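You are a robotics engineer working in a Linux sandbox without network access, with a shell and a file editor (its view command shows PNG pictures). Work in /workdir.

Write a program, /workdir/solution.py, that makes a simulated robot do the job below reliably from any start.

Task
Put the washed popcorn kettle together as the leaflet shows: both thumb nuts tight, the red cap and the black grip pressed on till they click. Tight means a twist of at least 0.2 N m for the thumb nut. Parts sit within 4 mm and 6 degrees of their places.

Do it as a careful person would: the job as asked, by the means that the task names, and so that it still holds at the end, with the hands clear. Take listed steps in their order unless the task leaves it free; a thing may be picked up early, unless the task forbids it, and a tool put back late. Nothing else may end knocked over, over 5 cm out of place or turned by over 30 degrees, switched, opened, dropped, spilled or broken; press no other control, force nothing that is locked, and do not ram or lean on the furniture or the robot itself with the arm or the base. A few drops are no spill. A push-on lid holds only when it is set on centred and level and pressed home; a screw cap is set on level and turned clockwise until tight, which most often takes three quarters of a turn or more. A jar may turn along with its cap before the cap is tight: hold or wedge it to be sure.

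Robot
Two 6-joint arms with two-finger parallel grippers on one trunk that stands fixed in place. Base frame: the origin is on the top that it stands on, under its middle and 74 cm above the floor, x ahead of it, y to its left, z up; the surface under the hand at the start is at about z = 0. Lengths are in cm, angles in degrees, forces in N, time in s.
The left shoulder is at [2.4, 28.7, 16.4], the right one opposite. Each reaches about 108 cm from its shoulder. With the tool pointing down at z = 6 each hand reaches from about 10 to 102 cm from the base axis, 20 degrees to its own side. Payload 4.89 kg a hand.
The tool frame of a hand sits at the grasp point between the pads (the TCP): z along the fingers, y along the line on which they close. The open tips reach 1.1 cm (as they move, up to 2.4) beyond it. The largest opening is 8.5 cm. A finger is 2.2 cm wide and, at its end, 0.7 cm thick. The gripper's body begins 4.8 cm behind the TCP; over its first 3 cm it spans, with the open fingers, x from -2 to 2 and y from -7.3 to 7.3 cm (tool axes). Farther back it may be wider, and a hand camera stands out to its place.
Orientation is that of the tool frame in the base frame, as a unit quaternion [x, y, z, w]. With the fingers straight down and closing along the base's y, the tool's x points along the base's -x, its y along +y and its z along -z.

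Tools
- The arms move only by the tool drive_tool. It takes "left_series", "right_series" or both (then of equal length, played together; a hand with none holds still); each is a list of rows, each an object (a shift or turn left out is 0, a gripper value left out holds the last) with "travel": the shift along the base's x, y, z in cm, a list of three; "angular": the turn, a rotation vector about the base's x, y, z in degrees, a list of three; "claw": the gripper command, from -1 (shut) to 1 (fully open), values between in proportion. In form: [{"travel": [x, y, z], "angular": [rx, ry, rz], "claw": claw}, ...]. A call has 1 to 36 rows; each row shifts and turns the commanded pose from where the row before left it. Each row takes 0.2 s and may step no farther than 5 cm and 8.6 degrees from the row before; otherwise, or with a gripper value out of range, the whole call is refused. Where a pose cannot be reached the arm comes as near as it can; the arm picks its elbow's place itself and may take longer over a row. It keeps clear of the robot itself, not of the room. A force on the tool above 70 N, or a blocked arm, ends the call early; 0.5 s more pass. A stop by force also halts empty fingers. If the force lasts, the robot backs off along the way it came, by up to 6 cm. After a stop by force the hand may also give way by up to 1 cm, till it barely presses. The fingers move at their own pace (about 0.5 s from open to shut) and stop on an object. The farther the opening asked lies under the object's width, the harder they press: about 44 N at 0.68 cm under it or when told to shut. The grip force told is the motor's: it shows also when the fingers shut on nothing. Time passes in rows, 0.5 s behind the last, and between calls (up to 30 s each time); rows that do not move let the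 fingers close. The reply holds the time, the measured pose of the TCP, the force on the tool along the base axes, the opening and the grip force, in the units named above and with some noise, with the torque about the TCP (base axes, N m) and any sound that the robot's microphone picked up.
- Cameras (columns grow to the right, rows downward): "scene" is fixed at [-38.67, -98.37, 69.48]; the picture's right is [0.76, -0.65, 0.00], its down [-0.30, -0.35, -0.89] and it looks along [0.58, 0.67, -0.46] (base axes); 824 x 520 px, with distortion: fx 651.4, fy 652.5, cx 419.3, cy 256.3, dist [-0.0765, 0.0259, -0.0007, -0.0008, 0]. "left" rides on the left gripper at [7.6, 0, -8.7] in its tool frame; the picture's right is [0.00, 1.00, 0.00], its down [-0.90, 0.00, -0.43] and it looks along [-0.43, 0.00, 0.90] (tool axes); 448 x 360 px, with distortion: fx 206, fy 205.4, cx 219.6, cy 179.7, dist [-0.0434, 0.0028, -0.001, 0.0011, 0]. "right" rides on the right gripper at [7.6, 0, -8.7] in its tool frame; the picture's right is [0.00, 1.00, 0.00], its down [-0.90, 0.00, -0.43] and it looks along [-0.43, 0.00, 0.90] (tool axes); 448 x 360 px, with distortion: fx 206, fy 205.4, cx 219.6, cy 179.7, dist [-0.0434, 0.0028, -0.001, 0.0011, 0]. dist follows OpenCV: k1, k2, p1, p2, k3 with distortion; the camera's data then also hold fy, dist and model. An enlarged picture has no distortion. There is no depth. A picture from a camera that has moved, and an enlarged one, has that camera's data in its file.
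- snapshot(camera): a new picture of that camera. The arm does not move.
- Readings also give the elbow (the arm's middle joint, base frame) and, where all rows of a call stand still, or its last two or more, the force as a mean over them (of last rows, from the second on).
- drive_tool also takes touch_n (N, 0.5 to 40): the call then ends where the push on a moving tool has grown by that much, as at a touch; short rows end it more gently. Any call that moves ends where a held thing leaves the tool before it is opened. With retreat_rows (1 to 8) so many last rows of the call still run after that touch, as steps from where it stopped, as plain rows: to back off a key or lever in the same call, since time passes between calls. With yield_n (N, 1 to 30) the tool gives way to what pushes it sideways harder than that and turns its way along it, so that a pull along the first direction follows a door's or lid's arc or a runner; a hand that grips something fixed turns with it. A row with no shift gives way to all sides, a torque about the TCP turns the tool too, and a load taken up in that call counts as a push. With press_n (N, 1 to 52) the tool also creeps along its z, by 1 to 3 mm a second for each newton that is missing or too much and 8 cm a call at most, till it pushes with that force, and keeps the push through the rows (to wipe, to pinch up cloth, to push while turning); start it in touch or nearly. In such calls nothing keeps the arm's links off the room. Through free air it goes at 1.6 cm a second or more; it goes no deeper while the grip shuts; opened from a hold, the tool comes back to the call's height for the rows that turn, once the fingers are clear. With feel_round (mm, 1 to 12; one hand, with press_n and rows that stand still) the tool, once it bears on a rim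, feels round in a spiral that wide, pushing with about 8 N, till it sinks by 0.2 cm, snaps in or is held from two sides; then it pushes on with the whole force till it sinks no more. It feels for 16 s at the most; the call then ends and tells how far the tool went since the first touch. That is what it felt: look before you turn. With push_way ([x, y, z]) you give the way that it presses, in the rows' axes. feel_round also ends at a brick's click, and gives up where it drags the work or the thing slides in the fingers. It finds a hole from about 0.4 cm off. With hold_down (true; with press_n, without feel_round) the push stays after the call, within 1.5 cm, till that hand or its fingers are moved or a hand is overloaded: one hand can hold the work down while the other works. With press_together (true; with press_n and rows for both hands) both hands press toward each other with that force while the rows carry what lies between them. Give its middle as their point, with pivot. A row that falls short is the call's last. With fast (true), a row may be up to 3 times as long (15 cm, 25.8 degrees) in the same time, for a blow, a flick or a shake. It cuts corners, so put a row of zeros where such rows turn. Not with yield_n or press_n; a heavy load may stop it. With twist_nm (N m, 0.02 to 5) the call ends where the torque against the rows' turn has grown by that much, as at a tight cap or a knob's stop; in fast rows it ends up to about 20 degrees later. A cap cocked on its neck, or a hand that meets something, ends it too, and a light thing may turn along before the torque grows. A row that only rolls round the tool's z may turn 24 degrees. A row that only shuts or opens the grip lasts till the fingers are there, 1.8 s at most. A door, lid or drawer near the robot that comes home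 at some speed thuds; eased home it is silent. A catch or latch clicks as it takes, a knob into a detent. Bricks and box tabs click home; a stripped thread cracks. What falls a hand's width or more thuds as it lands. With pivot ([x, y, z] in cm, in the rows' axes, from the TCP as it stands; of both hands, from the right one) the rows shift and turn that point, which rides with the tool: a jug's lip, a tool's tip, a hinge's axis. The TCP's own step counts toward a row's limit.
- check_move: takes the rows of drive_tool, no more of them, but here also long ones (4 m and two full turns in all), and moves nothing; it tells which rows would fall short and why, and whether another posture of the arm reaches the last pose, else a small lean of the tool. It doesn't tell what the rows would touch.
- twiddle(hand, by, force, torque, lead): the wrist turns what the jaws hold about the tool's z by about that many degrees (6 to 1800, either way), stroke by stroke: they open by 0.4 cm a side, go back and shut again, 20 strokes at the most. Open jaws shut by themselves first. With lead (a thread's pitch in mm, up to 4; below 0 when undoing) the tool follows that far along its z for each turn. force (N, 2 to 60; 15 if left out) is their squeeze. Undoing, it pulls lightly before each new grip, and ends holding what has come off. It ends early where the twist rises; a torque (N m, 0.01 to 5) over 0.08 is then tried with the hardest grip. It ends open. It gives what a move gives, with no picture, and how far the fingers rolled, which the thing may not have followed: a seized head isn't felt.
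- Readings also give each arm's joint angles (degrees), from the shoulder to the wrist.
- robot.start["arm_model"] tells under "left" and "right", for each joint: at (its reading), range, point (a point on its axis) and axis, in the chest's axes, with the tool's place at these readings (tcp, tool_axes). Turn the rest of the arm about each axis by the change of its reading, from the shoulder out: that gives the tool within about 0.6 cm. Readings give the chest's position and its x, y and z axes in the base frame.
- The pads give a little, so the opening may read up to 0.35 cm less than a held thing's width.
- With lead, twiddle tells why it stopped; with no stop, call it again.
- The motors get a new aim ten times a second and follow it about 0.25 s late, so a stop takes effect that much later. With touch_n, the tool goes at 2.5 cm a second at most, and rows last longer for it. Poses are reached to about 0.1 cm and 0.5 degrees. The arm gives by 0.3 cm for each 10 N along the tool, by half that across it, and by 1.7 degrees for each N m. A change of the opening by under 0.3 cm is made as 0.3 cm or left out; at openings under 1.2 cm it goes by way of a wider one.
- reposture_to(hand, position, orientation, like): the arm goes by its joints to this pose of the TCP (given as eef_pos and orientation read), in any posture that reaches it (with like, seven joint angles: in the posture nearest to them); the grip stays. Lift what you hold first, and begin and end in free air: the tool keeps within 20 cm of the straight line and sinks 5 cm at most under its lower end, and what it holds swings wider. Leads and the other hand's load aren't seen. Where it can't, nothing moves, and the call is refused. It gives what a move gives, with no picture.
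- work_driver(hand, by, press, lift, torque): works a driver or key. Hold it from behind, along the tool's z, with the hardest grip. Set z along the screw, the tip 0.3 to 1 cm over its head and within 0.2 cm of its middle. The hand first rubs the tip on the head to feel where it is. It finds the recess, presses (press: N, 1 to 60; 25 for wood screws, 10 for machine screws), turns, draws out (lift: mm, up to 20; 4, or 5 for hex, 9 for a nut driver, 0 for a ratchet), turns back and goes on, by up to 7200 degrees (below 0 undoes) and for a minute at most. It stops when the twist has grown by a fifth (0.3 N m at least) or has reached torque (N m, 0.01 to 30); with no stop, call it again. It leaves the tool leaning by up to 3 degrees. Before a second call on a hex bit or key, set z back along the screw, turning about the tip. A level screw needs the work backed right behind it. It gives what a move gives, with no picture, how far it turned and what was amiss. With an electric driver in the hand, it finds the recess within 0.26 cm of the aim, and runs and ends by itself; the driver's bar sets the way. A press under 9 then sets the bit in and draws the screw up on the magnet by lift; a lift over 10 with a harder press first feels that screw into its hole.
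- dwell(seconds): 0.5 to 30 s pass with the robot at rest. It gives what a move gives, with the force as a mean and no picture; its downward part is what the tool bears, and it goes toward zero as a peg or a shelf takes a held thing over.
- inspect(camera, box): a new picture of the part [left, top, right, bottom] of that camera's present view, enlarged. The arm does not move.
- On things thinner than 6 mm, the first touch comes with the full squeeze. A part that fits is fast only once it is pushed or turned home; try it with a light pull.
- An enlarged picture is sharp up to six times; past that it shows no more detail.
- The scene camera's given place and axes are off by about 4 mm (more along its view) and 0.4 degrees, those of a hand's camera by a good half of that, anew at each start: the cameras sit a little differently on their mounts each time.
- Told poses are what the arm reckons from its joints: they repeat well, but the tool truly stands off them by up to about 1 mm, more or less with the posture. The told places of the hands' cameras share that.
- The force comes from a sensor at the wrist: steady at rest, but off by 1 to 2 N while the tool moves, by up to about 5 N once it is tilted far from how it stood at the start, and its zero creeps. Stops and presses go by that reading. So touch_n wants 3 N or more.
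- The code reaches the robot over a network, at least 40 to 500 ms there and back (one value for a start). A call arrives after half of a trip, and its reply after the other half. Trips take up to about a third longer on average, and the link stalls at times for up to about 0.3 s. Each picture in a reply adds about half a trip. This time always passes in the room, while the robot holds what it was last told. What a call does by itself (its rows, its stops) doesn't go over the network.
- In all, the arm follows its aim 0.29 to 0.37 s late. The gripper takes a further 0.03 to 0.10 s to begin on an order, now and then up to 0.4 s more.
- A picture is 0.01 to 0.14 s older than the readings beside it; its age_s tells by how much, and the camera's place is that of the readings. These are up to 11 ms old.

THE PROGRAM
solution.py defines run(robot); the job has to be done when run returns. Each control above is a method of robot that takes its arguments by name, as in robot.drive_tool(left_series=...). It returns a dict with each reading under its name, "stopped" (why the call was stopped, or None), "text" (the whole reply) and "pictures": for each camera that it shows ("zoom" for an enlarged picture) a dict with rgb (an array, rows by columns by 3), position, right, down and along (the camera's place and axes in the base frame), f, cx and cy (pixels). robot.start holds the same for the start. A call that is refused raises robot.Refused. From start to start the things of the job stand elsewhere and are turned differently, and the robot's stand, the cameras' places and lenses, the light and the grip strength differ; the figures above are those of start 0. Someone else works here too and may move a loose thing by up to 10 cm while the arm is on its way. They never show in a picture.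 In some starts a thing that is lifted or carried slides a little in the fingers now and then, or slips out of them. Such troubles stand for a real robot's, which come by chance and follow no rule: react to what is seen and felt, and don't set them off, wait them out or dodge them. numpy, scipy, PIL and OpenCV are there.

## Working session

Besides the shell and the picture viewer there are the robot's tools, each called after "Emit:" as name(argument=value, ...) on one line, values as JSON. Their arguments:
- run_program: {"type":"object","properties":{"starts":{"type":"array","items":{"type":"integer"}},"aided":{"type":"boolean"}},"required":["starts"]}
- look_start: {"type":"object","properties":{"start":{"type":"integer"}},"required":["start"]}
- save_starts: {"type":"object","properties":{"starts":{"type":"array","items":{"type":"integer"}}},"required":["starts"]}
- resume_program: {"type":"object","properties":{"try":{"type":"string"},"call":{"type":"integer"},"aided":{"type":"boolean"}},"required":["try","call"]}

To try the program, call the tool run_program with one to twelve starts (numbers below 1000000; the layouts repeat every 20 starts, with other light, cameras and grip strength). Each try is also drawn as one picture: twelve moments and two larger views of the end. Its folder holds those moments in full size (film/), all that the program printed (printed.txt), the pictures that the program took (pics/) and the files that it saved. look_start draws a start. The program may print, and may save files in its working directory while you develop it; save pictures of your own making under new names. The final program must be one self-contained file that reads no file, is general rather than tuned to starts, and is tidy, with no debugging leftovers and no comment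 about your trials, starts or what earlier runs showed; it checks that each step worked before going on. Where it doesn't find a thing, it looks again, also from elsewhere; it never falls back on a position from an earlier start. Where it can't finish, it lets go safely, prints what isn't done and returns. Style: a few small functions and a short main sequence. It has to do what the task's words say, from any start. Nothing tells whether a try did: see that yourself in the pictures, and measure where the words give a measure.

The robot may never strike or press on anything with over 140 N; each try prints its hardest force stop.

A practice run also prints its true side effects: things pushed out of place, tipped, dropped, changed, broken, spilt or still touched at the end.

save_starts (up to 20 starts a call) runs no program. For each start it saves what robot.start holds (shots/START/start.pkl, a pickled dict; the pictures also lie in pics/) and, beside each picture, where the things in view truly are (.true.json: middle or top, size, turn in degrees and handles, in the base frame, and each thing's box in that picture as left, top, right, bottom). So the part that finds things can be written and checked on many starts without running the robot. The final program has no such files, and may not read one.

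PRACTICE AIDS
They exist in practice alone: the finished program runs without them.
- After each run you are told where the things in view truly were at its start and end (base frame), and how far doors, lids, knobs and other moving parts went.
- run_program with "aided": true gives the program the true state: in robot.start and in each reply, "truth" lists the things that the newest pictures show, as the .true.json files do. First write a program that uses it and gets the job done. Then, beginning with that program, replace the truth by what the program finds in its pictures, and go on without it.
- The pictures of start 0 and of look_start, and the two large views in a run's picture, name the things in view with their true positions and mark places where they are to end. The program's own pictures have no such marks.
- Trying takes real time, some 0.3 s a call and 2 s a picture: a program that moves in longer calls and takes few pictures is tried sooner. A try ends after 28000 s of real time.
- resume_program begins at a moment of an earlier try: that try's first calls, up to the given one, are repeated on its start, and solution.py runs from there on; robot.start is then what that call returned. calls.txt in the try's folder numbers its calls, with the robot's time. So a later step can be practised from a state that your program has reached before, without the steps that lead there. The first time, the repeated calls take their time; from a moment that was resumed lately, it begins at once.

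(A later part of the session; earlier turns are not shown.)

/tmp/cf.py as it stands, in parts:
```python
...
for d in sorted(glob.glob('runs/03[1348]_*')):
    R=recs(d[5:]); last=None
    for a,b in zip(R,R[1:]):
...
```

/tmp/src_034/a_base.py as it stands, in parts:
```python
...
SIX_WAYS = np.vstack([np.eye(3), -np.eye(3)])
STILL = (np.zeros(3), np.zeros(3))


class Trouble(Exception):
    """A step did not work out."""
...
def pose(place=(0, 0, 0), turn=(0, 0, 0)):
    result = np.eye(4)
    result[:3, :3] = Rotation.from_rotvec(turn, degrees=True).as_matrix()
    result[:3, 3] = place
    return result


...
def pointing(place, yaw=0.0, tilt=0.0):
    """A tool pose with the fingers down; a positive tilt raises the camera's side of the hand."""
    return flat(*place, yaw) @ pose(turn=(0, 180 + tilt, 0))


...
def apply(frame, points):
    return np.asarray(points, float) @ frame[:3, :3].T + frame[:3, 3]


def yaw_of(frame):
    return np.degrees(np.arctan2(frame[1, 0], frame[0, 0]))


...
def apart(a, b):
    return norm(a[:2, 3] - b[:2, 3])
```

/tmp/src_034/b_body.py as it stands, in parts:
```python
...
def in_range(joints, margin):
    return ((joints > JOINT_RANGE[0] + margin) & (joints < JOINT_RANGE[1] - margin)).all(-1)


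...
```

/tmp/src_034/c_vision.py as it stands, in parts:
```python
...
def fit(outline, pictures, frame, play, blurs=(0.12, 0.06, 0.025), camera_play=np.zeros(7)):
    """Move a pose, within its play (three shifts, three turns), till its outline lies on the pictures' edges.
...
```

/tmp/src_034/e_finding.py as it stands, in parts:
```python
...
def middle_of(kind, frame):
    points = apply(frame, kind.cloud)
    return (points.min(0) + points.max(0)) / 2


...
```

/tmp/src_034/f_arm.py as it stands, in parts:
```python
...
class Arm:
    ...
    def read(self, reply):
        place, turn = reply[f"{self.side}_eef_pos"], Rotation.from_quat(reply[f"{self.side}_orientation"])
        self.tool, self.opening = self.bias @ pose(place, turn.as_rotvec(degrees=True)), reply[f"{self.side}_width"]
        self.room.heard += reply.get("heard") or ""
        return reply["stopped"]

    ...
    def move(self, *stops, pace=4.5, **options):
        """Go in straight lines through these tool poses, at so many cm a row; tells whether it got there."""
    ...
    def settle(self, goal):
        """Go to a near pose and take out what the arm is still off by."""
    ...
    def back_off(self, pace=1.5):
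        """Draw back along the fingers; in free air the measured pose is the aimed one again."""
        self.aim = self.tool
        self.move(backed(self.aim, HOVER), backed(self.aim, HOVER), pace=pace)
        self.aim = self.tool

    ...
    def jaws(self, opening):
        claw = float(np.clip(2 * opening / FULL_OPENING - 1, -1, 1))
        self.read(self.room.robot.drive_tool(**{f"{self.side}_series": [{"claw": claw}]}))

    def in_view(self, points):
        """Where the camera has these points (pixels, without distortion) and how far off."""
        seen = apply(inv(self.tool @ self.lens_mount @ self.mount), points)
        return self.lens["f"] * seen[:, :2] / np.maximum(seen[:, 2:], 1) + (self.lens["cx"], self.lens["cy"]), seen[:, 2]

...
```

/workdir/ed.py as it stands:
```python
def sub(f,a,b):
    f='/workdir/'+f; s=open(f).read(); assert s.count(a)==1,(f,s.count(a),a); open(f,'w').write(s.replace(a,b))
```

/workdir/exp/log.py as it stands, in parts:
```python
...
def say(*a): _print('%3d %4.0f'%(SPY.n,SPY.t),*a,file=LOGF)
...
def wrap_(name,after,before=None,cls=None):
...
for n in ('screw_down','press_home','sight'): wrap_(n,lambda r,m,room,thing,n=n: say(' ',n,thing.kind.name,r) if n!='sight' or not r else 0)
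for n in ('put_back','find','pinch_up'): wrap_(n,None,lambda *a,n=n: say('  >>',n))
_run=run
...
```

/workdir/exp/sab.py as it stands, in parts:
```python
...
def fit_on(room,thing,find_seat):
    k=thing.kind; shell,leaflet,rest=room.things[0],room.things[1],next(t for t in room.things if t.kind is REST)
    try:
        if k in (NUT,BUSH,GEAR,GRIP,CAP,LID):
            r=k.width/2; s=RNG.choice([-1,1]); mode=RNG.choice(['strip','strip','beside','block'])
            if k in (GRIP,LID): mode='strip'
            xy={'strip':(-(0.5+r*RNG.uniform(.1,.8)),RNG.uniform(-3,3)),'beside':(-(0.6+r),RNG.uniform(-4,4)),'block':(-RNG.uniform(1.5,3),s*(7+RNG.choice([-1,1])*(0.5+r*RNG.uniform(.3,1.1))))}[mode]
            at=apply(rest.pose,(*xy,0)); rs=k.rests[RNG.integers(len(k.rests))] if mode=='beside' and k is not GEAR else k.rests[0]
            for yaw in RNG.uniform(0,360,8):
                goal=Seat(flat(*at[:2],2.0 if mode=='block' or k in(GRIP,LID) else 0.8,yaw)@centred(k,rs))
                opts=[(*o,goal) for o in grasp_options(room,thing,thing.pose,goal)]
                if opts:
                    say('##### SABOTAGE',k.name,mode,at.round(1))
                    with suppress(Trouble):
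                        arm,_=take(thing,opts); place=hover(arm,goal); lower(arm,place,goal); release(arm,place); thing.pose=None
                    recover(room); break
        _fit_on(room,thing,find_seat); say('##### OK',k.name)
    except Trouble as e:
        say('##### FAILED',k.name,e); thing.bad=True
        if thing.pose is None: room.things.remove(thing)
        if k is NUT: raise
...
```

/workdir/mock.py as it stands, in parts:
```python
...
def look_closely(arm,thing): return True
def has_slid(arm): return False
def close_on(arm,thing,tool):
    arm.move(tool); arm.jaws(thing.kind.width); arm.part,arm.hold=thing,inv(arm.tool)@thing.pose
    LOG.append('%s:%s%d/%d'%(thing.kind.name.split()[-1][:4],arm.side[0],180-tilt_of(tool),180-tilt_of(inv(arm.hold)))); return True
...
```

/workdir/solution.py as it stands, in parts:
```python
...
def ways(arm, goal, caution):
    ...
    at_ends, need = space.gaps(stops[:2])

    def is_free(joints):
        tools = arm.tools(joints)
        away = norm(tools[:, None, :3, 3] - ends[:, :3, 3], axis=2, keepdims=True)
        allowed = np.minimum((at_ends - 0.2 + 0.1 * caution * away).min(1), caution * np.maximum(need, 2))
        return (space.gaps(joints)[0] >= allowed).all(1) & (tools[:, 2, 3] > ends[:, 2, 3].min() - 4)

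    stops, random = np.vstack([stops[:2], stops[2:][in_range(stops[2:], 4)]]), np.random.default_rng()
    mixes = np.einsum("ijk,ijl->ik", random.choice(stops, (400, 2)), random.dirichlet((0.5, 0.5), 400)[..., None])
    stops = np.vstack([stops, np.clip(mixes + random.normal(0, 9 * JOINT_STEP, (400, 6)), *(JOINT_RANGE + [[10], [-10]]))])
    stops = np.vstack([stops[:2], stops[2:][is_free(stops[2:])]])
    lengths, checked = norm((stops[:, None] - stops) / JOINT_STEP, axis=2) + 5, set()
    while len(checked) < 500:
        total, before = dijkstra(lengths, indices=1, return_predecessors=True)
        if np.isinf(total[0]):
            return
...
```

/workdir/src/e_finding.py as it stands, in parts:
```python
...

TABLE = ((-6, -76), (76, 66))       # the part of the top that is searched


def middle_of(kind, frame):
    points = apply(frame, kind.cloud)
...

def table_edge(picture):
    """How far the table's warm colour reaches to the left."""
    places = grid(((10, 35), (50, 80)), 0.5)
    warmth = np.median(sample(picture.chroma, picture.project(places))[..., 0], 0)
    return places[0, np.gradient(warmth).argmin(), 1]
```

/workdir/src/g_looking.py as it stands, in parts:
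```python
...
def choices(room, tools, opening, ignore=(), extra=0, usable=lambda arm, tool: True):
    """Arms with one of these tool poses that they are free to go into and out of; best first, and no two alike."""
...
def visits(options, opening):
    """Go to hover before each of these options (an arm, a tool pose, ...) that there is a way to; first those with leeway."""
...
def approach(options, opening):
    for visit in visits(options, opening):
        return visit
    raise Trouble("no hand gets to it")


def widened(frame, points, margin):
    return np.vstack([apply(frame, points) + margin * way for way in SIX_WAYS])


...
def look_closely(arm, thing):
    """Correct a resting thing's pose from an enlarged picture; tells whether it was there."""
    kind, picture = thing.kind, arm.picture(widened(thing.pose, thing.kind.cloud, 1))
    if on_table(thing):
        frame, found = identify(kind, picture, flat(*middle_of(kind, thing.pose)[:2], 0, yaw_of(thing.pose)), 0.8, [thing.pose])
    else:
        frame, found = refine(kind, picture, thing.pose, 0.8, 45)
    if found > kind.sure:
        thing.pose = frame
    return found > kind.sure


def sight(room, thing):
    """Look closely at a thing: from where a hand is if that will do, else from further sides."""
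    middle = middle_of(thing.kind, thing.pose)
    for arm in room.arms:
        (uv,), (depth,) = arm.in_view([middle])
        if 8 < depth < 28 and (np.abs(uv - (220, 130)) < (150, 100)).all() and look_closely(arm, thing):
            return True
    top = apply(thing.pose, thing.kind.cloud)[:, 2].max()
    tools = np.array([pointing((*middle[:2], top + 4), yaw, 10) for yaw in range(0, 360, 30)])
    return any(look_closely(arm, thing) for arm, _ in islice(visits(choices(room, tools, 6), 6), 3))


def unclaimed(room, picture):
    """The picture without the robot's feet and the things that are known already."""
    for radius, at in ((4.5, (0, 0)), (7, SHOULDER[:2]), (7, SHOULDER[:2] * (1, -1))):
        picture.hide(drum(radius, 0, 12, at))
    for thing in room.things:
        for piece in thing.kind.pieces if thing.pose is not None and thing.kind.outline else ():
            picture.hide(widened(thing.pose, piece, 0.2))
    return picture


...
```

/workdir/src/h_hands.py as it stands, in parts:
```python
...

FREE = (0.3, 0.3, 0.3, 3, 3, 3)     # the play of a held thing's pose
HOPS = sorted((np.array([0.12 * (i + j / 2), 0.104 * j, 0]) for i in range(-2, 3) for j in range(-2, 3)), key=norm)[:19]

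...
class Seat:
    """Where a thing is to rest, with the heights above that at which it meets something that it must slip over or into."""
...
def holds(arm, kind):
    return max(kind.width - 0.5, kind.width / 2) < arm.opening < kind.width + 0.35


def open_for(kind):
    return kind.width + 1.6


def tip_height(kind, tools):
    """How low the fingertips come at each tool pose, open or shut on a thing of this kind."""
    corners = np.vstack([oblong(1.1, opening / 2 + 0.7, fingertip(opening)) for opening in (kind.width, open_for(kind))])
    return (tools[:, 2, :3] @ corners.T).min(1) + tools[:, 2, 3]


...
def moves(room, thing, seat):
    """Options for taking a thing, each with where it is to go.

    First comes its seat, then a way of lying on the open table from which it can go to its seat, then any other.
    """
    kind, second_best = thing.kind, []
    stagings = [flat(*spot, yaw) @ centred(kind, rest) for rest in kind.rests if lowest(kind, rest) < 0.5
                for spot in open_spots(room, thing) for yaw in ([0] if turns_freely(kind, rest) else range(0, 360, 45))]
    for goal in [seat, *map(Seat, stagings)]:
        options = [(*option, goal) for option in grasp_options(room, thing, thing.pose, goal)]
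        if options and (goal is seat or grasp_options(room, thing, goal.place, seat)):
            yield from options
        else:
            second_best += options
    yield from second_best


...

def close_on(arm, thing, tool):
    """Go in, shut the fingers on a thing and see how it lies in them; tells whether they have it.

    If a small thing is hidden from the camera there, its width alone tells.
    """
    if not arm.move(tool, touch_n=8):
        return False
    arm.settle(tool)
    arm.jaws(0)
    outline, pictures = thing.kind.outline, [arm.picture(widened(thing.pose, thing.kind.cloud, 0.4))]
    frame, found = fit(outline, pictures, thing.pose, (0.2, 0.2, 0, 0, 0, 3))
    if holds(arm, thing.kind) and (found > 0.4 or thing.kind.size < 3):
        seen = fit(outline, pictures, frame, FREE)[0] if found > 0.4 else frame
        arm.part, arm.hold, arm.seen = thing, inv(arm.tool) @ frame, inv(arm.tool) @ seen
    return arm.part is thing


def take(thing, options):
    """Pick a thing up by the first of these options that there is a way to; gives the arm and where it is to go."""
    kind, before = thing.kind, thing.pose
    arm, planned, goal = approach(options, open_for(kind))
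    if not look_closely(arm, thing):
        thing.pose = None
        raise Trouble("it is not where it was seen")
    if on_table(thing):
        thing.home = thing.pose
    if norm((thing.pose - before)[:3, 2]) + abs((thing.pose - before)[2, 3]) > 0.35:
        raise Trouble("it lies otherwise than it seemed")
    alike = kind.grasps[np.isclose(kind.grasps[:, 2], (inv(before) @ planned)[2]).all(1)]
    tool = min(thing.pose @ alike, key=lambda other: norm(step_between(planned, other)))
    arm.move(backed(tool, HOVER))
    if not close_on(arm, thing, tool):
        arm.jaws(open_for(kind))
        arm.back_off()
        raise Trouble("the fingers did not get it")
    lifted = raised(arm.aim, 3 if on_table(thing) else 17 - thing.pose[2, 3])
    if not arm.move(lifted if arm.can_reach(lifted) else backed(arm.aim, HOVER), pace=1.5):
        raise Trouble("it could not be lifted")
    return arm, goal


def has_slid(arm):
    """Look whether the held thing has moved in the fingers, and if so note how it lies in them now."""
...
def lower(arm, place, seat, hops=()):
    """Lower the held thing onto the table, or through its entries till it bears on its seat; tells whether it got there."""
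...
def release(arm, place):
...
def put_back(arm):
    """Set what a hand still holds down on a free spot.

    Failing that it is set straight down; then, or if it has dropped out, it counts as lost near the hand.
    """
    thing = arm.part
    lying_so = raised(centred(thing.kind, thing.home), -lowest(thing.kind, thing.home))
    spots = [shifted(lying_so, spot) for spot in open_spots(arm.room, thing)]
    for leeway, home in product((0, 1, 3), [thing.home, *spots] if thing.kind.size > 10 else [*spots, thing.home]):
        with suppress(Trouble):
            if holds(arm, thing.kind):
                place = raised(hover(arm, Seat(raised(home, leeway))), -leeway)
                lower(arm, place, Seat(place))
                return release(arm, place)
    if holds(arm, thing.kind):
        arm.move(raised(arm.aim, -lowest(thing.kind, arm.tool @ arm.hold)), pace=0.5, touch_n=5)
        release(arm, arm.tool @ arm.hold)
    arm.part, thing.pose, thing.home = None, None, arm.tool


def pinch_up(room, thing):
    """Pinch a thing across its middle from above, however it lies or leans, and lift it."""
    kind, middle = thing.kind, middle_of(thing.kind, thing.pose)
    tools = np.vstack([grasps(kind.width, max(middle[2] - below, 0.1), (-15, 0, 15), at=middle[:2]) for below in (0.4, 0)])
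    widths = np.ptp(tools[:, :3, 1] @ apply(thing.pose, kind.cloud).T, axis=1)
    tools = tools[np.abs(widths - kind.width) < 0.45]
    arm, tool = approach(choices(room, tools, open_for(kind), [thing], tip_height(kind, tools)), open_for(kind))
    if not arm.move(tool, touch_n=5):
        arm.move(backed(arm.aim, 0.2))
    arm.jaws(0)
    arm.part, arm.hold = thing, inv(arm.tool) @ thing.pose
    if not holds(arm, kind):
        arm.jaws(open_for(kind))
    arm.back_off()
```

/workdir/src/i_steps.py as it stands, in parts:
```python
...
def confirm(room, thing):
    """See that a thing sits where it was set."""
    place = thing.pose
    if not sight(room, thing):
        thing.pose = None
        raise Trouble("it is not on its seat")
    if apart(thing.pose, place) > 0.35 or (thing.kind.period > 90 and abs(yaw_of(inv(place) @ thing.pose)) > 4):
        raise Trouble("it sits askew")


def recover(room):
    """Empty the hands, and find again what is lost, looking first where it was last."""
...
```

```bash
cd /workdir && sed -i 's/^    R=recs(d\[5:\]); last=None/    try: R=recs(d[5:])\n    except Exception: continue/' /tmp/cf.py && python3 /tmp/cf.py
```

```text
inner pot 30
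  low: 0.95 0.94 0.2 0.03 34t148 | 0.95 0.96 0.1 0.01 33t128 | 0.96 0.96 0.2 -0.02 38t149 | 0.97 0.97 0.1 0.01 33t131 | 0.97 0.97 0.2 -0.01 33t129
  tilt: 0.98 0.98 0.3 -0.03 33t141 | 0.99 0.99 0.3 0.01 34t147 | 0.97 0.97 0.3 -0.01 34t151 | 0.98 0.99 0.3 -0.01 38t152
  dz: 0.98 0.98 0.2 -0.06 34t143 | 0.99 0.98 0.2 -0.06 38t143 | 0.99 0.99 0.1 -0.06 38t150
stirrer 30
  low: 0.58 0.57 0.2 -0.03 38t152 | 0.58 0.69 1.4 -0.12 34t152 | 0.6 0.74 0.1 -0.05 34t153 | 0.62 0.63 2.4 -0.12 33t131 | 0.62 0.72 0.2 -0.04 38t153
  tilt: 0.62 0.63 2.4 -0.12 33t131 | 0.76 0.84 1.6 -0.14 33t141 | 0.77 0.8 1.5 -0.41 33t129 | 0.76 0.88 1.5 -0.38 34t149
  dz: 0.77 0.8 1.5 -0.41 33t129 | 0.76 0.88 1.5 -0.38 34t149 | 0.7 0.77 1.4 -0.35 33t140
spacer 60
  low: 0.62 0.74 2.4 -0.3 33t126 | 0.63 0.71 2.9 -0.06 34t144 | 0.64 0.64 0.8 -0.07 34t153 | 0.65 0.66 0.6 0.03 34t144 | 0.65 0.73 2.5 -0.07 34t152
  tilt: 0.72 0.78 3.1 -0.16 34t146 | 0.8 0.82 2.9 -0.12 34t143 | 0.63 0.71 2.9 -0.06 34t144 | 0.82 0.8 2.9 -0.14 34t148
  dz: 0.62 0.74 2.4 -0.3 33t126 | 0.71 0.78 2.7 -0.29 38t152 | 0.71 0.82 2.4 -0.18 34t150
crossbar 30
  low: 0.68 0.71 0.4 -0.16 33t140 | 0.71 0.72 0.6 -0.09 38t152 | 0.73 0.76 0.4 -0.13 34t147 | 0.74 0.73 1.0 -0.09 34t152 | 0.74 0.77 0.3 -0.15 33t139
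  tilt: 0.84 0.85 1.1 -0.18 33t134 | 0.74 0.79 1.1 -0.2 34t145 | 0.82 0.83 1.0 -0.12 33t131 | 0.74 0.73 1.0 -0.09 34t152
  dz: 0.74 0.79 1.1 -0.2 34t145 | 0.84 0.85 1.1 -0.18 33t134 | 0.75 0.79 0.8 -0.18 34t150
thumb nut 60
  low: 0.26 0.28 2.4 0.15 33t141 | 0.62 0.86 2.9 0.02 33t142 | 0.68 0.78 0.6 -0.11 33t142 | 0.69 0.74 3.3 -0.05 33t139 | 0.69 0.78 3.3 -0.02 33t126
  tilt: 0.71 0.81 3.8 -0.07 34t150 | 0.69 0.78 3.3 -0.02 33t126 | 0.7 0.71 3.3 -0.02 33t127 | 0.69 0.74 3.3 -0.05 33t139
  dz: 0.72 0.76 2.7 -0.23 38t149 | 0.72 0.78 2.5 -0.2 34t149 | 0.7 0.82 1.9 -0.18 33t132
half lid 57
  low: 0.62 0.9 1.8 0.4 38t149 | 0.78 0.81 1.2 0.06 34t145 | 0.78 0.89 1.3 0.14 34t152 | 0.8 0.82 0.3 0.02 34t146 | 0.82 0.83 0.0 0.04 33t140
  tilt: 0.82 0.86 1.8 -0.01 33t127 | 0.62 0.9 1.8 0.4 38t149 | 0.78 0.89 1.3 0.14 34t152 | 0.78 0.81 1.2 0.06 34t145
  dz: 0.62 0.9 1.8 0.4 38t149 | 0.78 0.89 1.3 0.14 34t152 | 0.89 0.89 0.9 0.12 33t132
shaft bush 29
  low: 0.58 0.62 0.6 0.12 38t152 | 0.61 0.65 0.7 0.11 34t144 | 0.62 0.6 0.4 0.06 33t135 | 0.63 0.6 0.9 0.1 38t149 | 0.66 0.68 1.0 -0.01 33t140
  tilt: 0.7 0.64 2.3 -0.13 33t141 | 0.69 0.71 2.2 -0.14 34t154 | 0.83 0.82 1.1 0.07 38t154 | 0.81 0.79 1.0 0.05 33t129
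  dz: 0.81 0.78 0.6 0.17 33t134 | 0.71 0.64 0.5 0.17 33t139 | 0.74 0.78 0.3 0.17 33t142
drive gear 29
  low: 0.63 0.64 0.1 0.02 34t152 | 0.67 0.66 0.3 -0.04 38t152 | 0.68 0.67 0.4 -0.0 33t142 | 0.68 0.68 0.2 -0.0 33t132 | 0.71 0.72 0.3 0.02 33t128
  tilt: 0.78 0.79 0.7 -0.02 33t140 | 0.81 0.81 0.7 -0.09 34t144 | 0.85 0.85 0.7 -0.04 34t151 | 0.94 0.93 0.7 -0.06 38t150
  dz: 0.81 0.81 0.7 -0.09 34t144 | 0.79 0.8 0.3 -0.08 33t141 | 0.85 0.84 0.5 -0.07 34t147
black grip 28
  low: 0.75 0.89 0.6 0.15 34t151 | 0.78 0.84 1.1 0.03 34t145 | 0.83 0.87 0.1 0.13 33t127 | 0.83 0.89 0.5 0.12 34t147 | 0.84 0.84 0.7 0.09 33t142
  tilt: 0.9 0.99 1.9 0.03 34t144 | 0.95 0.96 1.8 -0.01 33t128 | 0.91 0.97 1.4 0.02 34t154 | 0.91 0.97 1.2 0.01 33t135
  dz: 0.75 0.89 0.6 0.15 34t151 | 0.83 0.87 0.1 0.13 33t127 | 0.83 0.89 0.5 0.12 34t147
red cap 26
  low: 0.91 0.91 0.7 0.04 33t141 | 0.93 0.95 0.7 0.06 34t153 | 0.94 0.95 0.5 -0.02 34t148 | 0.95 0.95 0.5 0.11 34t152 | 0.95 0.96 0.7 -0.01 33t135
  tilt: 0.99 0.99 1.0 -0.03 38t143 | 0.97 0.97 1.0 -0.04 38t150 | 0.97 0.97 0.9 -0.06 34t150 | 1.0 0.99 0.9 -0.02 38t152
  dz: 0.95 0.95 0.5 0.11 34t152 | 0.98 0.99 0.7 -0.07 38t154 | 0.97 0.97 0.9 -0.06 34t150
SHUT
inner pot 33
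  normal: 0.08 None 0 34t148 | 0.72 0.74 0.1 33t128 | 0.86 0.87 0.2 34t148 | 0.88 0.89 0.3 34t143 | 0.89 0.9 0.2 33t129 | 0.9 0.9 0.2 34t149
  staged: 0.03 None 0 38t153 | 0.87 0.87 0.3 38t143 | 0.91 0.92 0.2 38t149 | 0.93 0.93 0.2 38t153 | 0.97 0.97 0.2 38t150 | 0.97 0.97 0.3 38t154 | 0.98 0.98 0.3 38t152
stirrer 30
  normal: 0.64 0.64 0.3 34t150 | 0.65 0.74 1.7 33t126 | 0.67 0.71 0.8 33t129 | 0.68 0.68 0.1 33t139 | 0.7 0.68 1.0 33t140 | 0.7 0.75 0.6 34t149
  staged: 0.65 0.65 0.2 38t150 | 0.68 0.66 0.7 38t152 | 0.73 0.74 0.9 38t153 | 0.74 0.74 0.6 38t154 | 0.75 0.75 0.4 38t149 | 0.76 0.8 2.2 38t143
spacer 62
  normal: 0.0 None 0 33t127 | 0.0 None 0 34t151 | 0.76 0.73 1.2 34t147 | 0.77 0.81 0.4 34t144 | 0.82 0.83 0.3 34t144 | 0.84 0.99 1.2 33t127
  staged: 0.85 0.88 0.8 38t152 | 0.88 0.88 0.2 38t153 | 0.9 0.91 0.1 38t152 | 0.91 0.93 0.3 38t143 | 0.91 0.91 0.4 38t149 | 0.97 0.97 0.1 38t149 | 0.97 0.97 0.4 38t153 | 0.99 0.99 0.1 38t150 | 1.0 1.0 0.0 38t143 | 1.0 1.0 0.2 38t150
crossbar 33
  normal: 0.91 0.9 0.4 34t144 | 0.98 1.0 0.6 34t147 | 1.0 1.0 0.1 33t126 | 1.0 1.0 0.2 33t126 | 1.0 1.0 0.1 33t126 | 1.0 1.0 0.7 33t127
  staged: 0.97 1.0 0.1 38t153 | 1.0 1.0 0.6 38t143 | 1.0 1.0 0.3 38t149 | 1.0 1.0 0.1 38t150 | 1.0 1.0 0.3 38t152 | 1.0 1.0 0.1 38t154
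thumb nut 78
  normal: 0.0 None 0 34t145 | 0.41 None 0 34t143 | 0.45 None 0 34t152 | 0.52 0.62 1.6 33t141 | 0.71 0.73 0.9 33t135 | 0.72 0.88 3.7 34t144
  staged: 0.46 0.76 3.6 38t152 | 0.67 0.94 3.6 38t154 | 0.8 0.84 2.4 38t152 | 0.82 0.85 2.6 38t152 | 0.82 0.84 2.2 38t153 | 0.83 0.83 0.6 38t152 | 0.84 0.9 1.5 38t154 | 0.87 0.85 1.5 38t150 | 0.87 0.82 0.5 38t153 | 0.88 0.9 2.1 38t143
half lid 75
  normal: 0.11 None 0 33t126 | 0.11 None 0 34t153 | 0.77 0.85 0.9 34t146 | 0.77 0.78 0.3 34t149 | 0.79 0.8 0.3 33t129 | 0.79 0.78 0.4 33t135
  staged: 0.3 None 0 38t149 | 0.34 None 0 38t149 | 0.37 None 0 38t154 | 0.41 0.45 1.5 38t154 | 0.47 0.61 3.7 38t149 | 0.48 0.92 6.8 38t143 | 0.48 0.69 3.1 38t152 | 0.49 0.73 2.7 38t149 | 0.52 0.88 5.2 38t152 | 0.53 0.87 4.5 38t150
shaft bush 39
  normal: 0.72 0.89 0.4 33t126 | 0.83 0.82 0.4 34t144 | 0.84 0.87 1.1 33t140 | 0.94 0.94 0.1 33t135 | 0.95 0.95 0.2 33t142 | 0.95 0.95 0.1 34t143
  staged: 0.47 0.5 0.2 38t143 | 0.65 0.71 0.3 38t152 | 0.76 1.0 1.1 38t149 | 0.83 0.89 0.9 38t154 | 0.92 0.92 0.1 38t143 | 0.92 0.94 1.1 38t152 | 0.93 1.0 0.3 38t143 | 0.99 0.99 0.9 38t152 | 0.99 0.99 0.2 38t154 | 1.0 1.0 0.7 38t149
drive gear 41
  normal: 0.79 0.81 0.1 34t152 | 0.83 0.88 0.2 33t132 | 0.84 0.84 0.2 33t128 | 0.84 0.84 0.3 33t142 | 0.85 0.83 0.4 33t139 | 0.85 0.85 0.2 33t140
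  staged: 0.38 None 0 38t149 | 0.39 None 0 38t149 | 0.41 0.98 6.1 38t143 | 0.41 0.93 8.6 38t149 | 0.46 0.97 6.0 38t153 | 0.84 0.85 0.2 38t153 | 0.87 0.87 0.3 38t150 | 0.88 0.9 0.2 38t143 | 0.88 0.88 0.2 38t152 | 0.88 0.89 0.3 38t152
black grip 46
  normal: 0.76 0.76 0.2 33t127 | 0.78 0.8 0.3 34t153 | 0.87 0.83 1.2 33t129 | 0.9 0.9 0.1 34t147 | 0.93 0.97 0.4 33t135 | 0.93 0.93 0.3 33t140
  staged: 0.29 None 0 38t153 | 0.52 0.82 3.9 38t153 | 0.66 0.85 4.9 38t154 | 0.67 0.94 2.9 38t149 | 0.74 0.77 0.4 38t152 | 0.75 0.78 0.4 38t153 | 0.75 0.74 0.3 38t154 | 0.78 0.95 1.0 38t154 | 0.8 0.98 0.2 38t149 | 0.87 0.94 1.0 38t152
red cap 49
  normal: 0.0 None 0 34t150 | 0.88 0.88 0.2 33t126 | 0.89 0.91 0.3 33t129 | 0.9 0.9 0.5 34t153 | 0.92 0.92 1.0 33t135 | 0.92 0.91 0.2 33t140
  staged: 0.58 0.98 5.1 38t143 | 0.6 0.94 5.3 38t150 | 0.8 0.79 0.4 38t149 | 0.82 0.85 0.5 38t149 | 0.84 0.89 0.7 38t149 | 0.86 0.84 0.4 38t149 | 0.88 0.88 0.5 38t149 | 0.89 0.92 0.4 38t149 | 0.9 0.94 0.3 38t149 | 0.91 0.85 0.5 38t149
```

```bash
cd /workdir && cat > /tmp/e.py <<'E'
from ed import sub
import re
H='src/h_hands.py'; G='src/g_looking.py'; S='src/i_steps.py'; F='src/e_finding.py'
t=open(H).read()
a=t.index('def close_on('); b=t.index('def take(')
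t=t[:a]+'''def close_on(arm, thing, tool):
    """Go in, shut the fingers on a thing and see how it lies in them; gives the picture of that.

    If a small thing is hidden from the camera there, its width alone tells that they have it.
    """
    kind = thing.kind
    if arm.move(tool, touch_n=8):
        arm.settle(tool)
        arm.jaws(0)
        picture = arm.picture(widened(thing.pose, kind.cloud, 0.4))
        frame = fit(kind.outline, [picture], thing.pose, LEVEL)[0]
        seen, found = fit(kind.outline, [picture], frame, FREE)
        if holds(arm, kind) and (found > 0.5 or kind.size < 3):
            arm.part, arm.hold, arm.seen = thing, inv(arm.tool) @ frame, inv(arm.tool) @ (seen if found > 0.5 else frame)
            return picture
    arm.jaws(open_for(kind))
    arm.back_off()
    raise Trouble("the fingers did not get it")


'''+t[b:]
open(H,'w').write(t)
sub(H,'''    if not close_on(arm, thing, tool):
        arm.jaws(open_for(kind))
        arm.back_off()
        raise Trouble("the fingers did not get it")
''','''    picture = close_on(arm, thing, tool)
''')
sub(H,'''        raise Trouble("it could not be lifted")
''','''        raise Trouble("it could not be lifted")
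    if is_aslant(thing, picture):
        raise Trouble("it is aslant in the fingers")
''')
sub(H,"FREE = (0.3, 0.3, 0.3, 3, 3, 3)     # the play of a held thing's pose\n","")
sub(F,"# the part of the top that is searched\n","""# the part of the top that is searched
LEVEL = (0.2, 0.2, 0, 0, 0, 3)      # the play of a resting thing's pose
FREE = (0.3, 0.3, 0.3, 3, 3, 3)     # and that of a held or leaning one
""")
sub(F,'''def table_edge(''','''def is_aslant(thing, picture):
    """Whether a thing's outline fits the picture much better if it may rise and tilt."""
    frame, found = fit(thing.kind.outline, [picture], thing.pose, LEVEL)
    return fit(thing.kind.outline, [picture], frame, FREE)[1] > max(1.28 * found, 0.5)


def table_edge(''')
sub(H,"else range(0, 360, 45))]","else RANDOM.permutation(range(0, 360, 45)))]")
sub(H,"[thing.home, *spots] if thing.kind.size > 10 else [*spots, thing.home]","[*spots, thing.home]")
sub(H,'''                lower(arm, place, Seat(place))
                return release(arm, place)''','''                lower(arm, place, Seat(place))
                return release(arm, home)''')
sub(H,'''    """Pinch a thing across its middle from above, however it lies or leans, and lift it."""''','''    """Pinch a thing from above by feel, however it lies or leans, and lift it."""''')
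sub(H,'''    tools = tools[np.abs(widths - kind.width) < 0.45]
    arm, tool = approach(choices(room, tools, open_for(kind), [thing], tip_height(kind, tools)), open_for(kind))''','''    tools = thing.pose @ kind.grasps if kind.size > 10 else tools[np.abs(widths - kind.width) < 0.45]
    arm, tool = approach(choices(room, tools, open_for(kind), [thing], 0.2 * tip_height(kind, tools)), open_for(kind))''')
sub('src/a_base.py',"STILL = (np.zeros(3), np.zeros(3))\n","STILL = (np.zeros(3), np.zeros(3))\nRANDOM = np.random.default_rng()\n")
A='src/f_arm.py'
sub(A,"stops, random = np.vstack([stops[:2], stops[2:][in_range(stops[2:], 4)]]), np.random.default_rng()","stops = np.vstack([stops[:2], stops[2:][in_range(stops[2:], 4)]])")
t=open(A).read().replace(' random.',' RANDOM.'); open(A,'w').write(t)
sub(G,'''from an enlarged picture; tells whether it was there."""''','''from an enlarged picture; gives that picture if the thing was there."""''')
sub(G,'''    if found > kind.sure:
        thing.pose = frame
    return found > kind.sure
''','''    if found <= kind.sure:
        return None
    thing.pose = frame
    return picture
''')
t=open(G).read(); a=t.index('def sight('); b=t.index('def unclaimed(')
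t=t[:a]+'''def vantages(room, thing):
    """Arms with a close view of a thing: first those that have one already, then each time from a further side."""
    middle, top = middle_of(thing.kind, thing.pose), apply(thing.pose, thing.kind.cloud)[:, 2].max()
    for arm in room.arms:
        (uv,), (depth,) = arm.in_view([middle])
        if 8 < depth < 28 and (np.abs(uv - (220, 130)) < (150, 100)).all():
            yield arm
    tools = np.array([pointing((*middle[:2], top + 4), yaw, 10) for yaw in range(0, 360, 30)])
    yield from (arm for arm, _ in islice(visits(choices(room, tools, 6), 6), 3))


def sight(room, thing):
    """Look closely at a thing till it is seen; gives the picture that shows it, if any."""
    return next(filter(None, (look_closely(arm, thing) for arm in vantages(room, thing))), None)


'''+t[b:]
open(G,'w').write(t)
sub(S,'''    place = thing.pose
    if not sight(room, thing):
        thing.pose = None
        raise Trouble("it is not on its seat")
    if apart(thing.pose, place) > 0.35 or (thing.kind.period > 90 and abs(yaw_of(inv(place) @ thing.pose)) > 4):
''','''    place, picture = thing.pose, sight(room, thing)
    if not picture:
        thing.pose = None
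        raise Trouble("it is not on its seat")
    twisted = thing.kind.period > 90 and abs(yaw_of(inv(place) @ thing.pose)) > 4
    if twisted or apart(thing.pose, place) > 0.35 or is_aslant(thing, picture):
''')
sub('mock.py',"def has_slid(arm): return False\n","def has_slid(arm): return False\ndef is_aslant(*a): return False\n")
sub('exp/log.py',"for n in ('put_back'","wrap_('is_aslant',lambda r,m,t,p: say('  ASLANT',t.kind.name) if r else 0)\nfor n in ('put_back'")
E
PYTHONPATH=. python3 /tmp/e.py && grep -n "RANDOM" src/*.py | cut -c1-150 && (python3 mock.py 4 9 & python3 mock.py 13 10; wait)
sed -n '/SABOTAGE drive gear/,/OK drive gear/p' runs/038_start150/log.txt | grep -vE "travel|shaft|! take" | awk '!/see/ || $7>0.42' | cut -c1-110 | head -50
```

```text
src/a_base.py:15:RANDOM = np.random.default_rng()
src/f_arm.py:69:    mixes = np.einsum("ijk,ijl->ik", RANDOM.choice(stops, (400, 2)), RANDOM.dirichlet((0.5, 0.5), 400)[..., None])
src/f_arm.py:70:    stops = np.vstack([stops, np.clip(mixes + RANDOM.normal(0, 9 * JOINT_STEP, (400, 6)), *(JOINT_RANGE + [[10], [-10]]))])
src/h_hands.py:75:                for spot in open_spots(room, thing) for yaw in ([0] if turns_freely(kind, rest) else RANDOM.permutation(range(0, 360
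The kettle is put together.
13 cpu 21 robot 542 pot:r0/0 stir:r15/14 spac:r0/0 spac:r15/14 cros:r0/0 nut:r15/14 nut:r0/0 lid:l30/29 lid:l0/0 bush:r45/44 gear:l0/0 grip:l18/104 grip:l18/75 cap:r30/30
The kettle is put together.
4 cpu 24 robot 518 pot:l0/0 stir:r15/14 spac:r0/0 spac:r0/0 cros:r19/19 nut:r14/15 nut:r15/14 lid:l30/29 lid:l0/0 bush:r15/14 gear:l15/15 grip:l41/45 cap:r15/14
The kettle is put together.
10 cpu 21 robot 542 pot:l0/0 stir:r15/14 spac:r15/14 spac:r45/44 cros:r0/0 nut:r15/14 nut:r0/0 lid:r14/15 lid:r0/0 bush:r0/0 gear:l14/14 grip:l26/60 cap:r45/45
The kettle is put together.
9 cpu 23 robot 624 pot:l0/0 stir:r15/14 spac:r0/0 spac:r15/14 cros:r0/0 nut:r30/29 nut:r15/14 lid:l14/15 lid:l0/0 bush:r0/0 gear:l0/0 grip:l15/89 grip:r18/75 cap:r15/14
1258 1951 ##### SABOTAGE drive gear beside [ 42.5 -30.3   0. ]
1264 1965    see l drive gear 0.94 at [24.65 35.05 -0.  ] yaw -40.9 tilt 0 n 276 d [ 0.2 -0.1] -0.1 
1264 1965    see l drive gear 0.94 at [24.65 35.05  0.  ] yaw -40.9 tilt 0 n 276 d [ 0.2 -0.1] -0.1 
1264 1965    see l drive gear 0.49 at [24.65 35.05  1.6 ] yaw 138.2 tilt 180 n 224 d [ 0.2 -0.1] -1.0 
1269 1975    shut 0.94 w 4.96 [-0.05 -0.03  0.    0.    0.    0.18]
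1269 1975    free 0.93 w 4.96 [ 0.    0.   -0.02  0.06  0.28  0.01]
1271 1977   took left lean 15/15 hold [-0.25 -0.02  2.42] w 4.96
1271 1977   >> STAGING [ 42.53 -30.25] tilt 0 -> 0
1274 1990   lower True part-seat [-0.01  0.02  0.75]
1276 1994   >> find
1289 2015    see r drive gear 0.70 at [ 42.16 -30.41   0.  ] yaw 14.0 tilt 0 n 164 d [ 0.66 -0.41] 31.4 
1289 2015    see r drive gear 0.50 at [ 42.16 -30.43   1.6 ] yaw -170.8 tilt 180 n 135 d [ 0.66 -0.43] 26.7 
1289 2015 ===== drive gear [ 42.2 -30.4] real 1468
drive gear: it is not where it was seen
1297 2026   >> find
1306 2038    see r drive gear 0.68 at [ 42.16 -30.42   0.  ] yaw 14.0 tilt 0 n 165 d [ 0.66 -0.42] 31.4 
1306 2038    see r drive gear 0.53 at [ 42.16 -30.43   1.6 ] yaw -156.2 tilt 180 n 139 d [ 0.66 -0.43] 41.3 
drive gear: it is not where it was seen
1314 2049   >> find
1325 2063    see r drive gear 0.70 at [ 42.13 -30.45   0.  ] yaw 13.8 tilt 0 n 170 d [ 0.63 -0.2 ] 31.2 
1325 2063    see r drive gear 0.50 at [ 42.13 -30.46   1.6 ] yaw -170.8 tilt 180 n 137 d [ 0.63 -0.21] 26.7 
1333 2077    see r drive gear 0.50 at [ 42.03 -30.2    0.  ] yaw 24.1 tilt 0 n 276 d [-0.11  0.25] 10.3 
1333 2077    see r drive gear 0.50 at [ 42.03 -30.2    0.  ] yaw 24.1 tilt 0 n 276 d [-0.11  0.25] 10.3 
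drive gear: it is not where it was seen
1333 2077   >> find
1342 2091    see r drive gear 0.67 at [ 42.16 -30.43   0.  ] yaw 14.1 tilt 0 n 169 d [ 0.66 -0.18] 31.5 
1342 2091    see r drive gear 0.52 at [ 42.15 -30.44   1.6 ] yaw -156.1 tilt 180 n 140 d [ 0.65 -0.19] 41.3 
1342 2091   >> pinch_up
1350 2109   >> put_back
1350 2109   >> find
1359 2119    see r drive gear 0.59 at [ 41.31 -30.52   0.  ] yaw 24.7 tilt 0 n 232 d [ 0.31 -0.02] 28.4 
1359 2119    see r drive gear 0.54 at [ 42.73 -30.35   2.6 ] yaw 31.8 tilt 90 n 148 d [0.93 0.2 ] 35.5 
1359 2119    see r drive gear 0.53 at [ 41.33 -30.52   1.6 ] yaw -166.1 tilt 180 n 184 d [ 0.33 -0.02] 17.6 
1364 2126    see r drive gear 0.69 at [ 41.6 -30.8   0. ] yaw 14.4 tilt 0 n 209 d [ 0.6 -0.3] 31.9 
1364 2126    see r drive gear 0.56 at [ 41.6  -30.82   1.6 ] yaw -156.0 tilt 180 n 170 d [ 0.6  -0.32] 41.5 
drive gear: it is not where it was seen
1372 2138   >> find
1381 2150    see r drive gear 0.69 at [ 41.59 -30.82   0.  ] yaw 14.4 tilt 0 n 209 d [ 0.34 -0.32] 18.1 
1381 2150    see r drive gear 0.61 at [ 41.59 -30.83   1.6 ] yaw -170.4 tilt 180 n 170 d [ 0.34 -0.33] 13.3 
1389 2165    see r drive gear 0.48 at [ 41.46 -30.65   0.  ] yaw 22.4 tilt 0 n 276 d [-0.13  0.17] 8.0 
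1389 2165    see r drive gear 0.48 at [ 41.46 -30.65   0.  ] yaw 22.4 tilt 0 n 276 d [-0.13  0.17] 8.0 
drive gear: it is not where it was seen
1389 2165   >> find
1398 2181    see r drive gear 0.71 at [ 41.59 -30.83   0.  ] yaw 14.3 tilt 0 n 209 d [ 0.59 -0.08] 31.8 
1398 2181    see r drive gear 0.47 at [ 40.59 -30.07   2.6 ] yaw -0.3 tilt 90 n 253 d [-1.17  0.92] 17.2 
1398 2181    see r drive gear 0.58 at [ 41.6  -30.85   1.6 ] yaw -155.9 tilt 180 n 170 d [ 0.6 -0.1] 41.6 
1406 2197    see r drive gear 0.49 at [ 41.46 -30.61   0.  ] yaw 22.3 tilt 0 n 276 d [-0.13  0.22] 8.0 
1406 2197    see r drive gear 0.49 at [ 41.46 -30.61   0.  ] yaw 22.3 tilt 0 n 276 d [-0.13  0.22] 8.0 
1406 2197    see r drive gear 0.44 at [ 41.46 -30.6    1.6 ] yaw -166.0 tilt 180 n 224 d [-0.13  0.23] -0.3 
drive gear: it is not where it was seen
```

```bash
cd /workdir && cat > /tmp/e.py <<'E'
from ed import sub
H='src/h_hands.py'; G='src/g_looking.py'; S='src/i_steps.py'; F='src/e_finding.py'
sub(F,'''def is_aslant(thing, picture):
    """Whether a thing's outline fits the picture much better if it may rise and tilt."""
    frame, found = fit(thing.kind.outline, [picture], thing.pose, LEVEL)
    return fit(thing.kind.outline, [picture], frame, FREE)[1] > max(1.28 * found, 0.5)
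''','''def is_aslant(kind, picture, frame):
    """Whether a thing's outline fits the picture much better if it may rise and tilt from this pose."""
    frame, found = fit(kind.outline, [picture], frame, LEVEL)
    return fit(kind.outline, [picture], frame, FREE)[1] > max(1.28 * found, 0.5)
''')
sub(H,'is_aslant(thing, picture)','is_aslant(kind, picture, thing.pose)')
sub(S,'is_aslant(thing, picture)','is_aslant(thing.kind, picture, thing.pose)')
sub(G,'''    if found <= kind.sure:
        return None''','''    if found <= kind.sure and not (kind.width > 2 and found > 0.35 and is_aslant(kind, picture, frame)):
        return None''')
sub(H,'''    kind, second_best = thing.kind, []
''','''    kind, yaws, second_best = thing.kind, RANDOM.permutation(range(0, 360, 45)), []
''')
sub(H,"else RANDOM.permutation(range(0, 360, 45)))]","else yaws)]")
sub('exp/log.py',"lambda r,m,t,p: say('  ASLANT',t.kind.name)","lambda r,m,k,p,f: say('  ASLANT',k.name)")
sub('exp/sab.py',"    recover(room); break","    recover(room); break")
E
PYTHONPATH=. python3 /tmp/e.py && python3 build.py exp/log.py exp/sab.py && python3 mock.py 5
```

```text
The kettle is put together.
5 cpu 21 robot 543 pot:r0/0 stir:r30/30 spac:r0/0 spac:r15/14 cros:r0/0 nut:r15/14 nut:r14/15 lid:l30/29 lid:l0/0 bush:r15/14 gear:l0/0 grip:l33/119 grip:l18/74 cap:l15/14
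```

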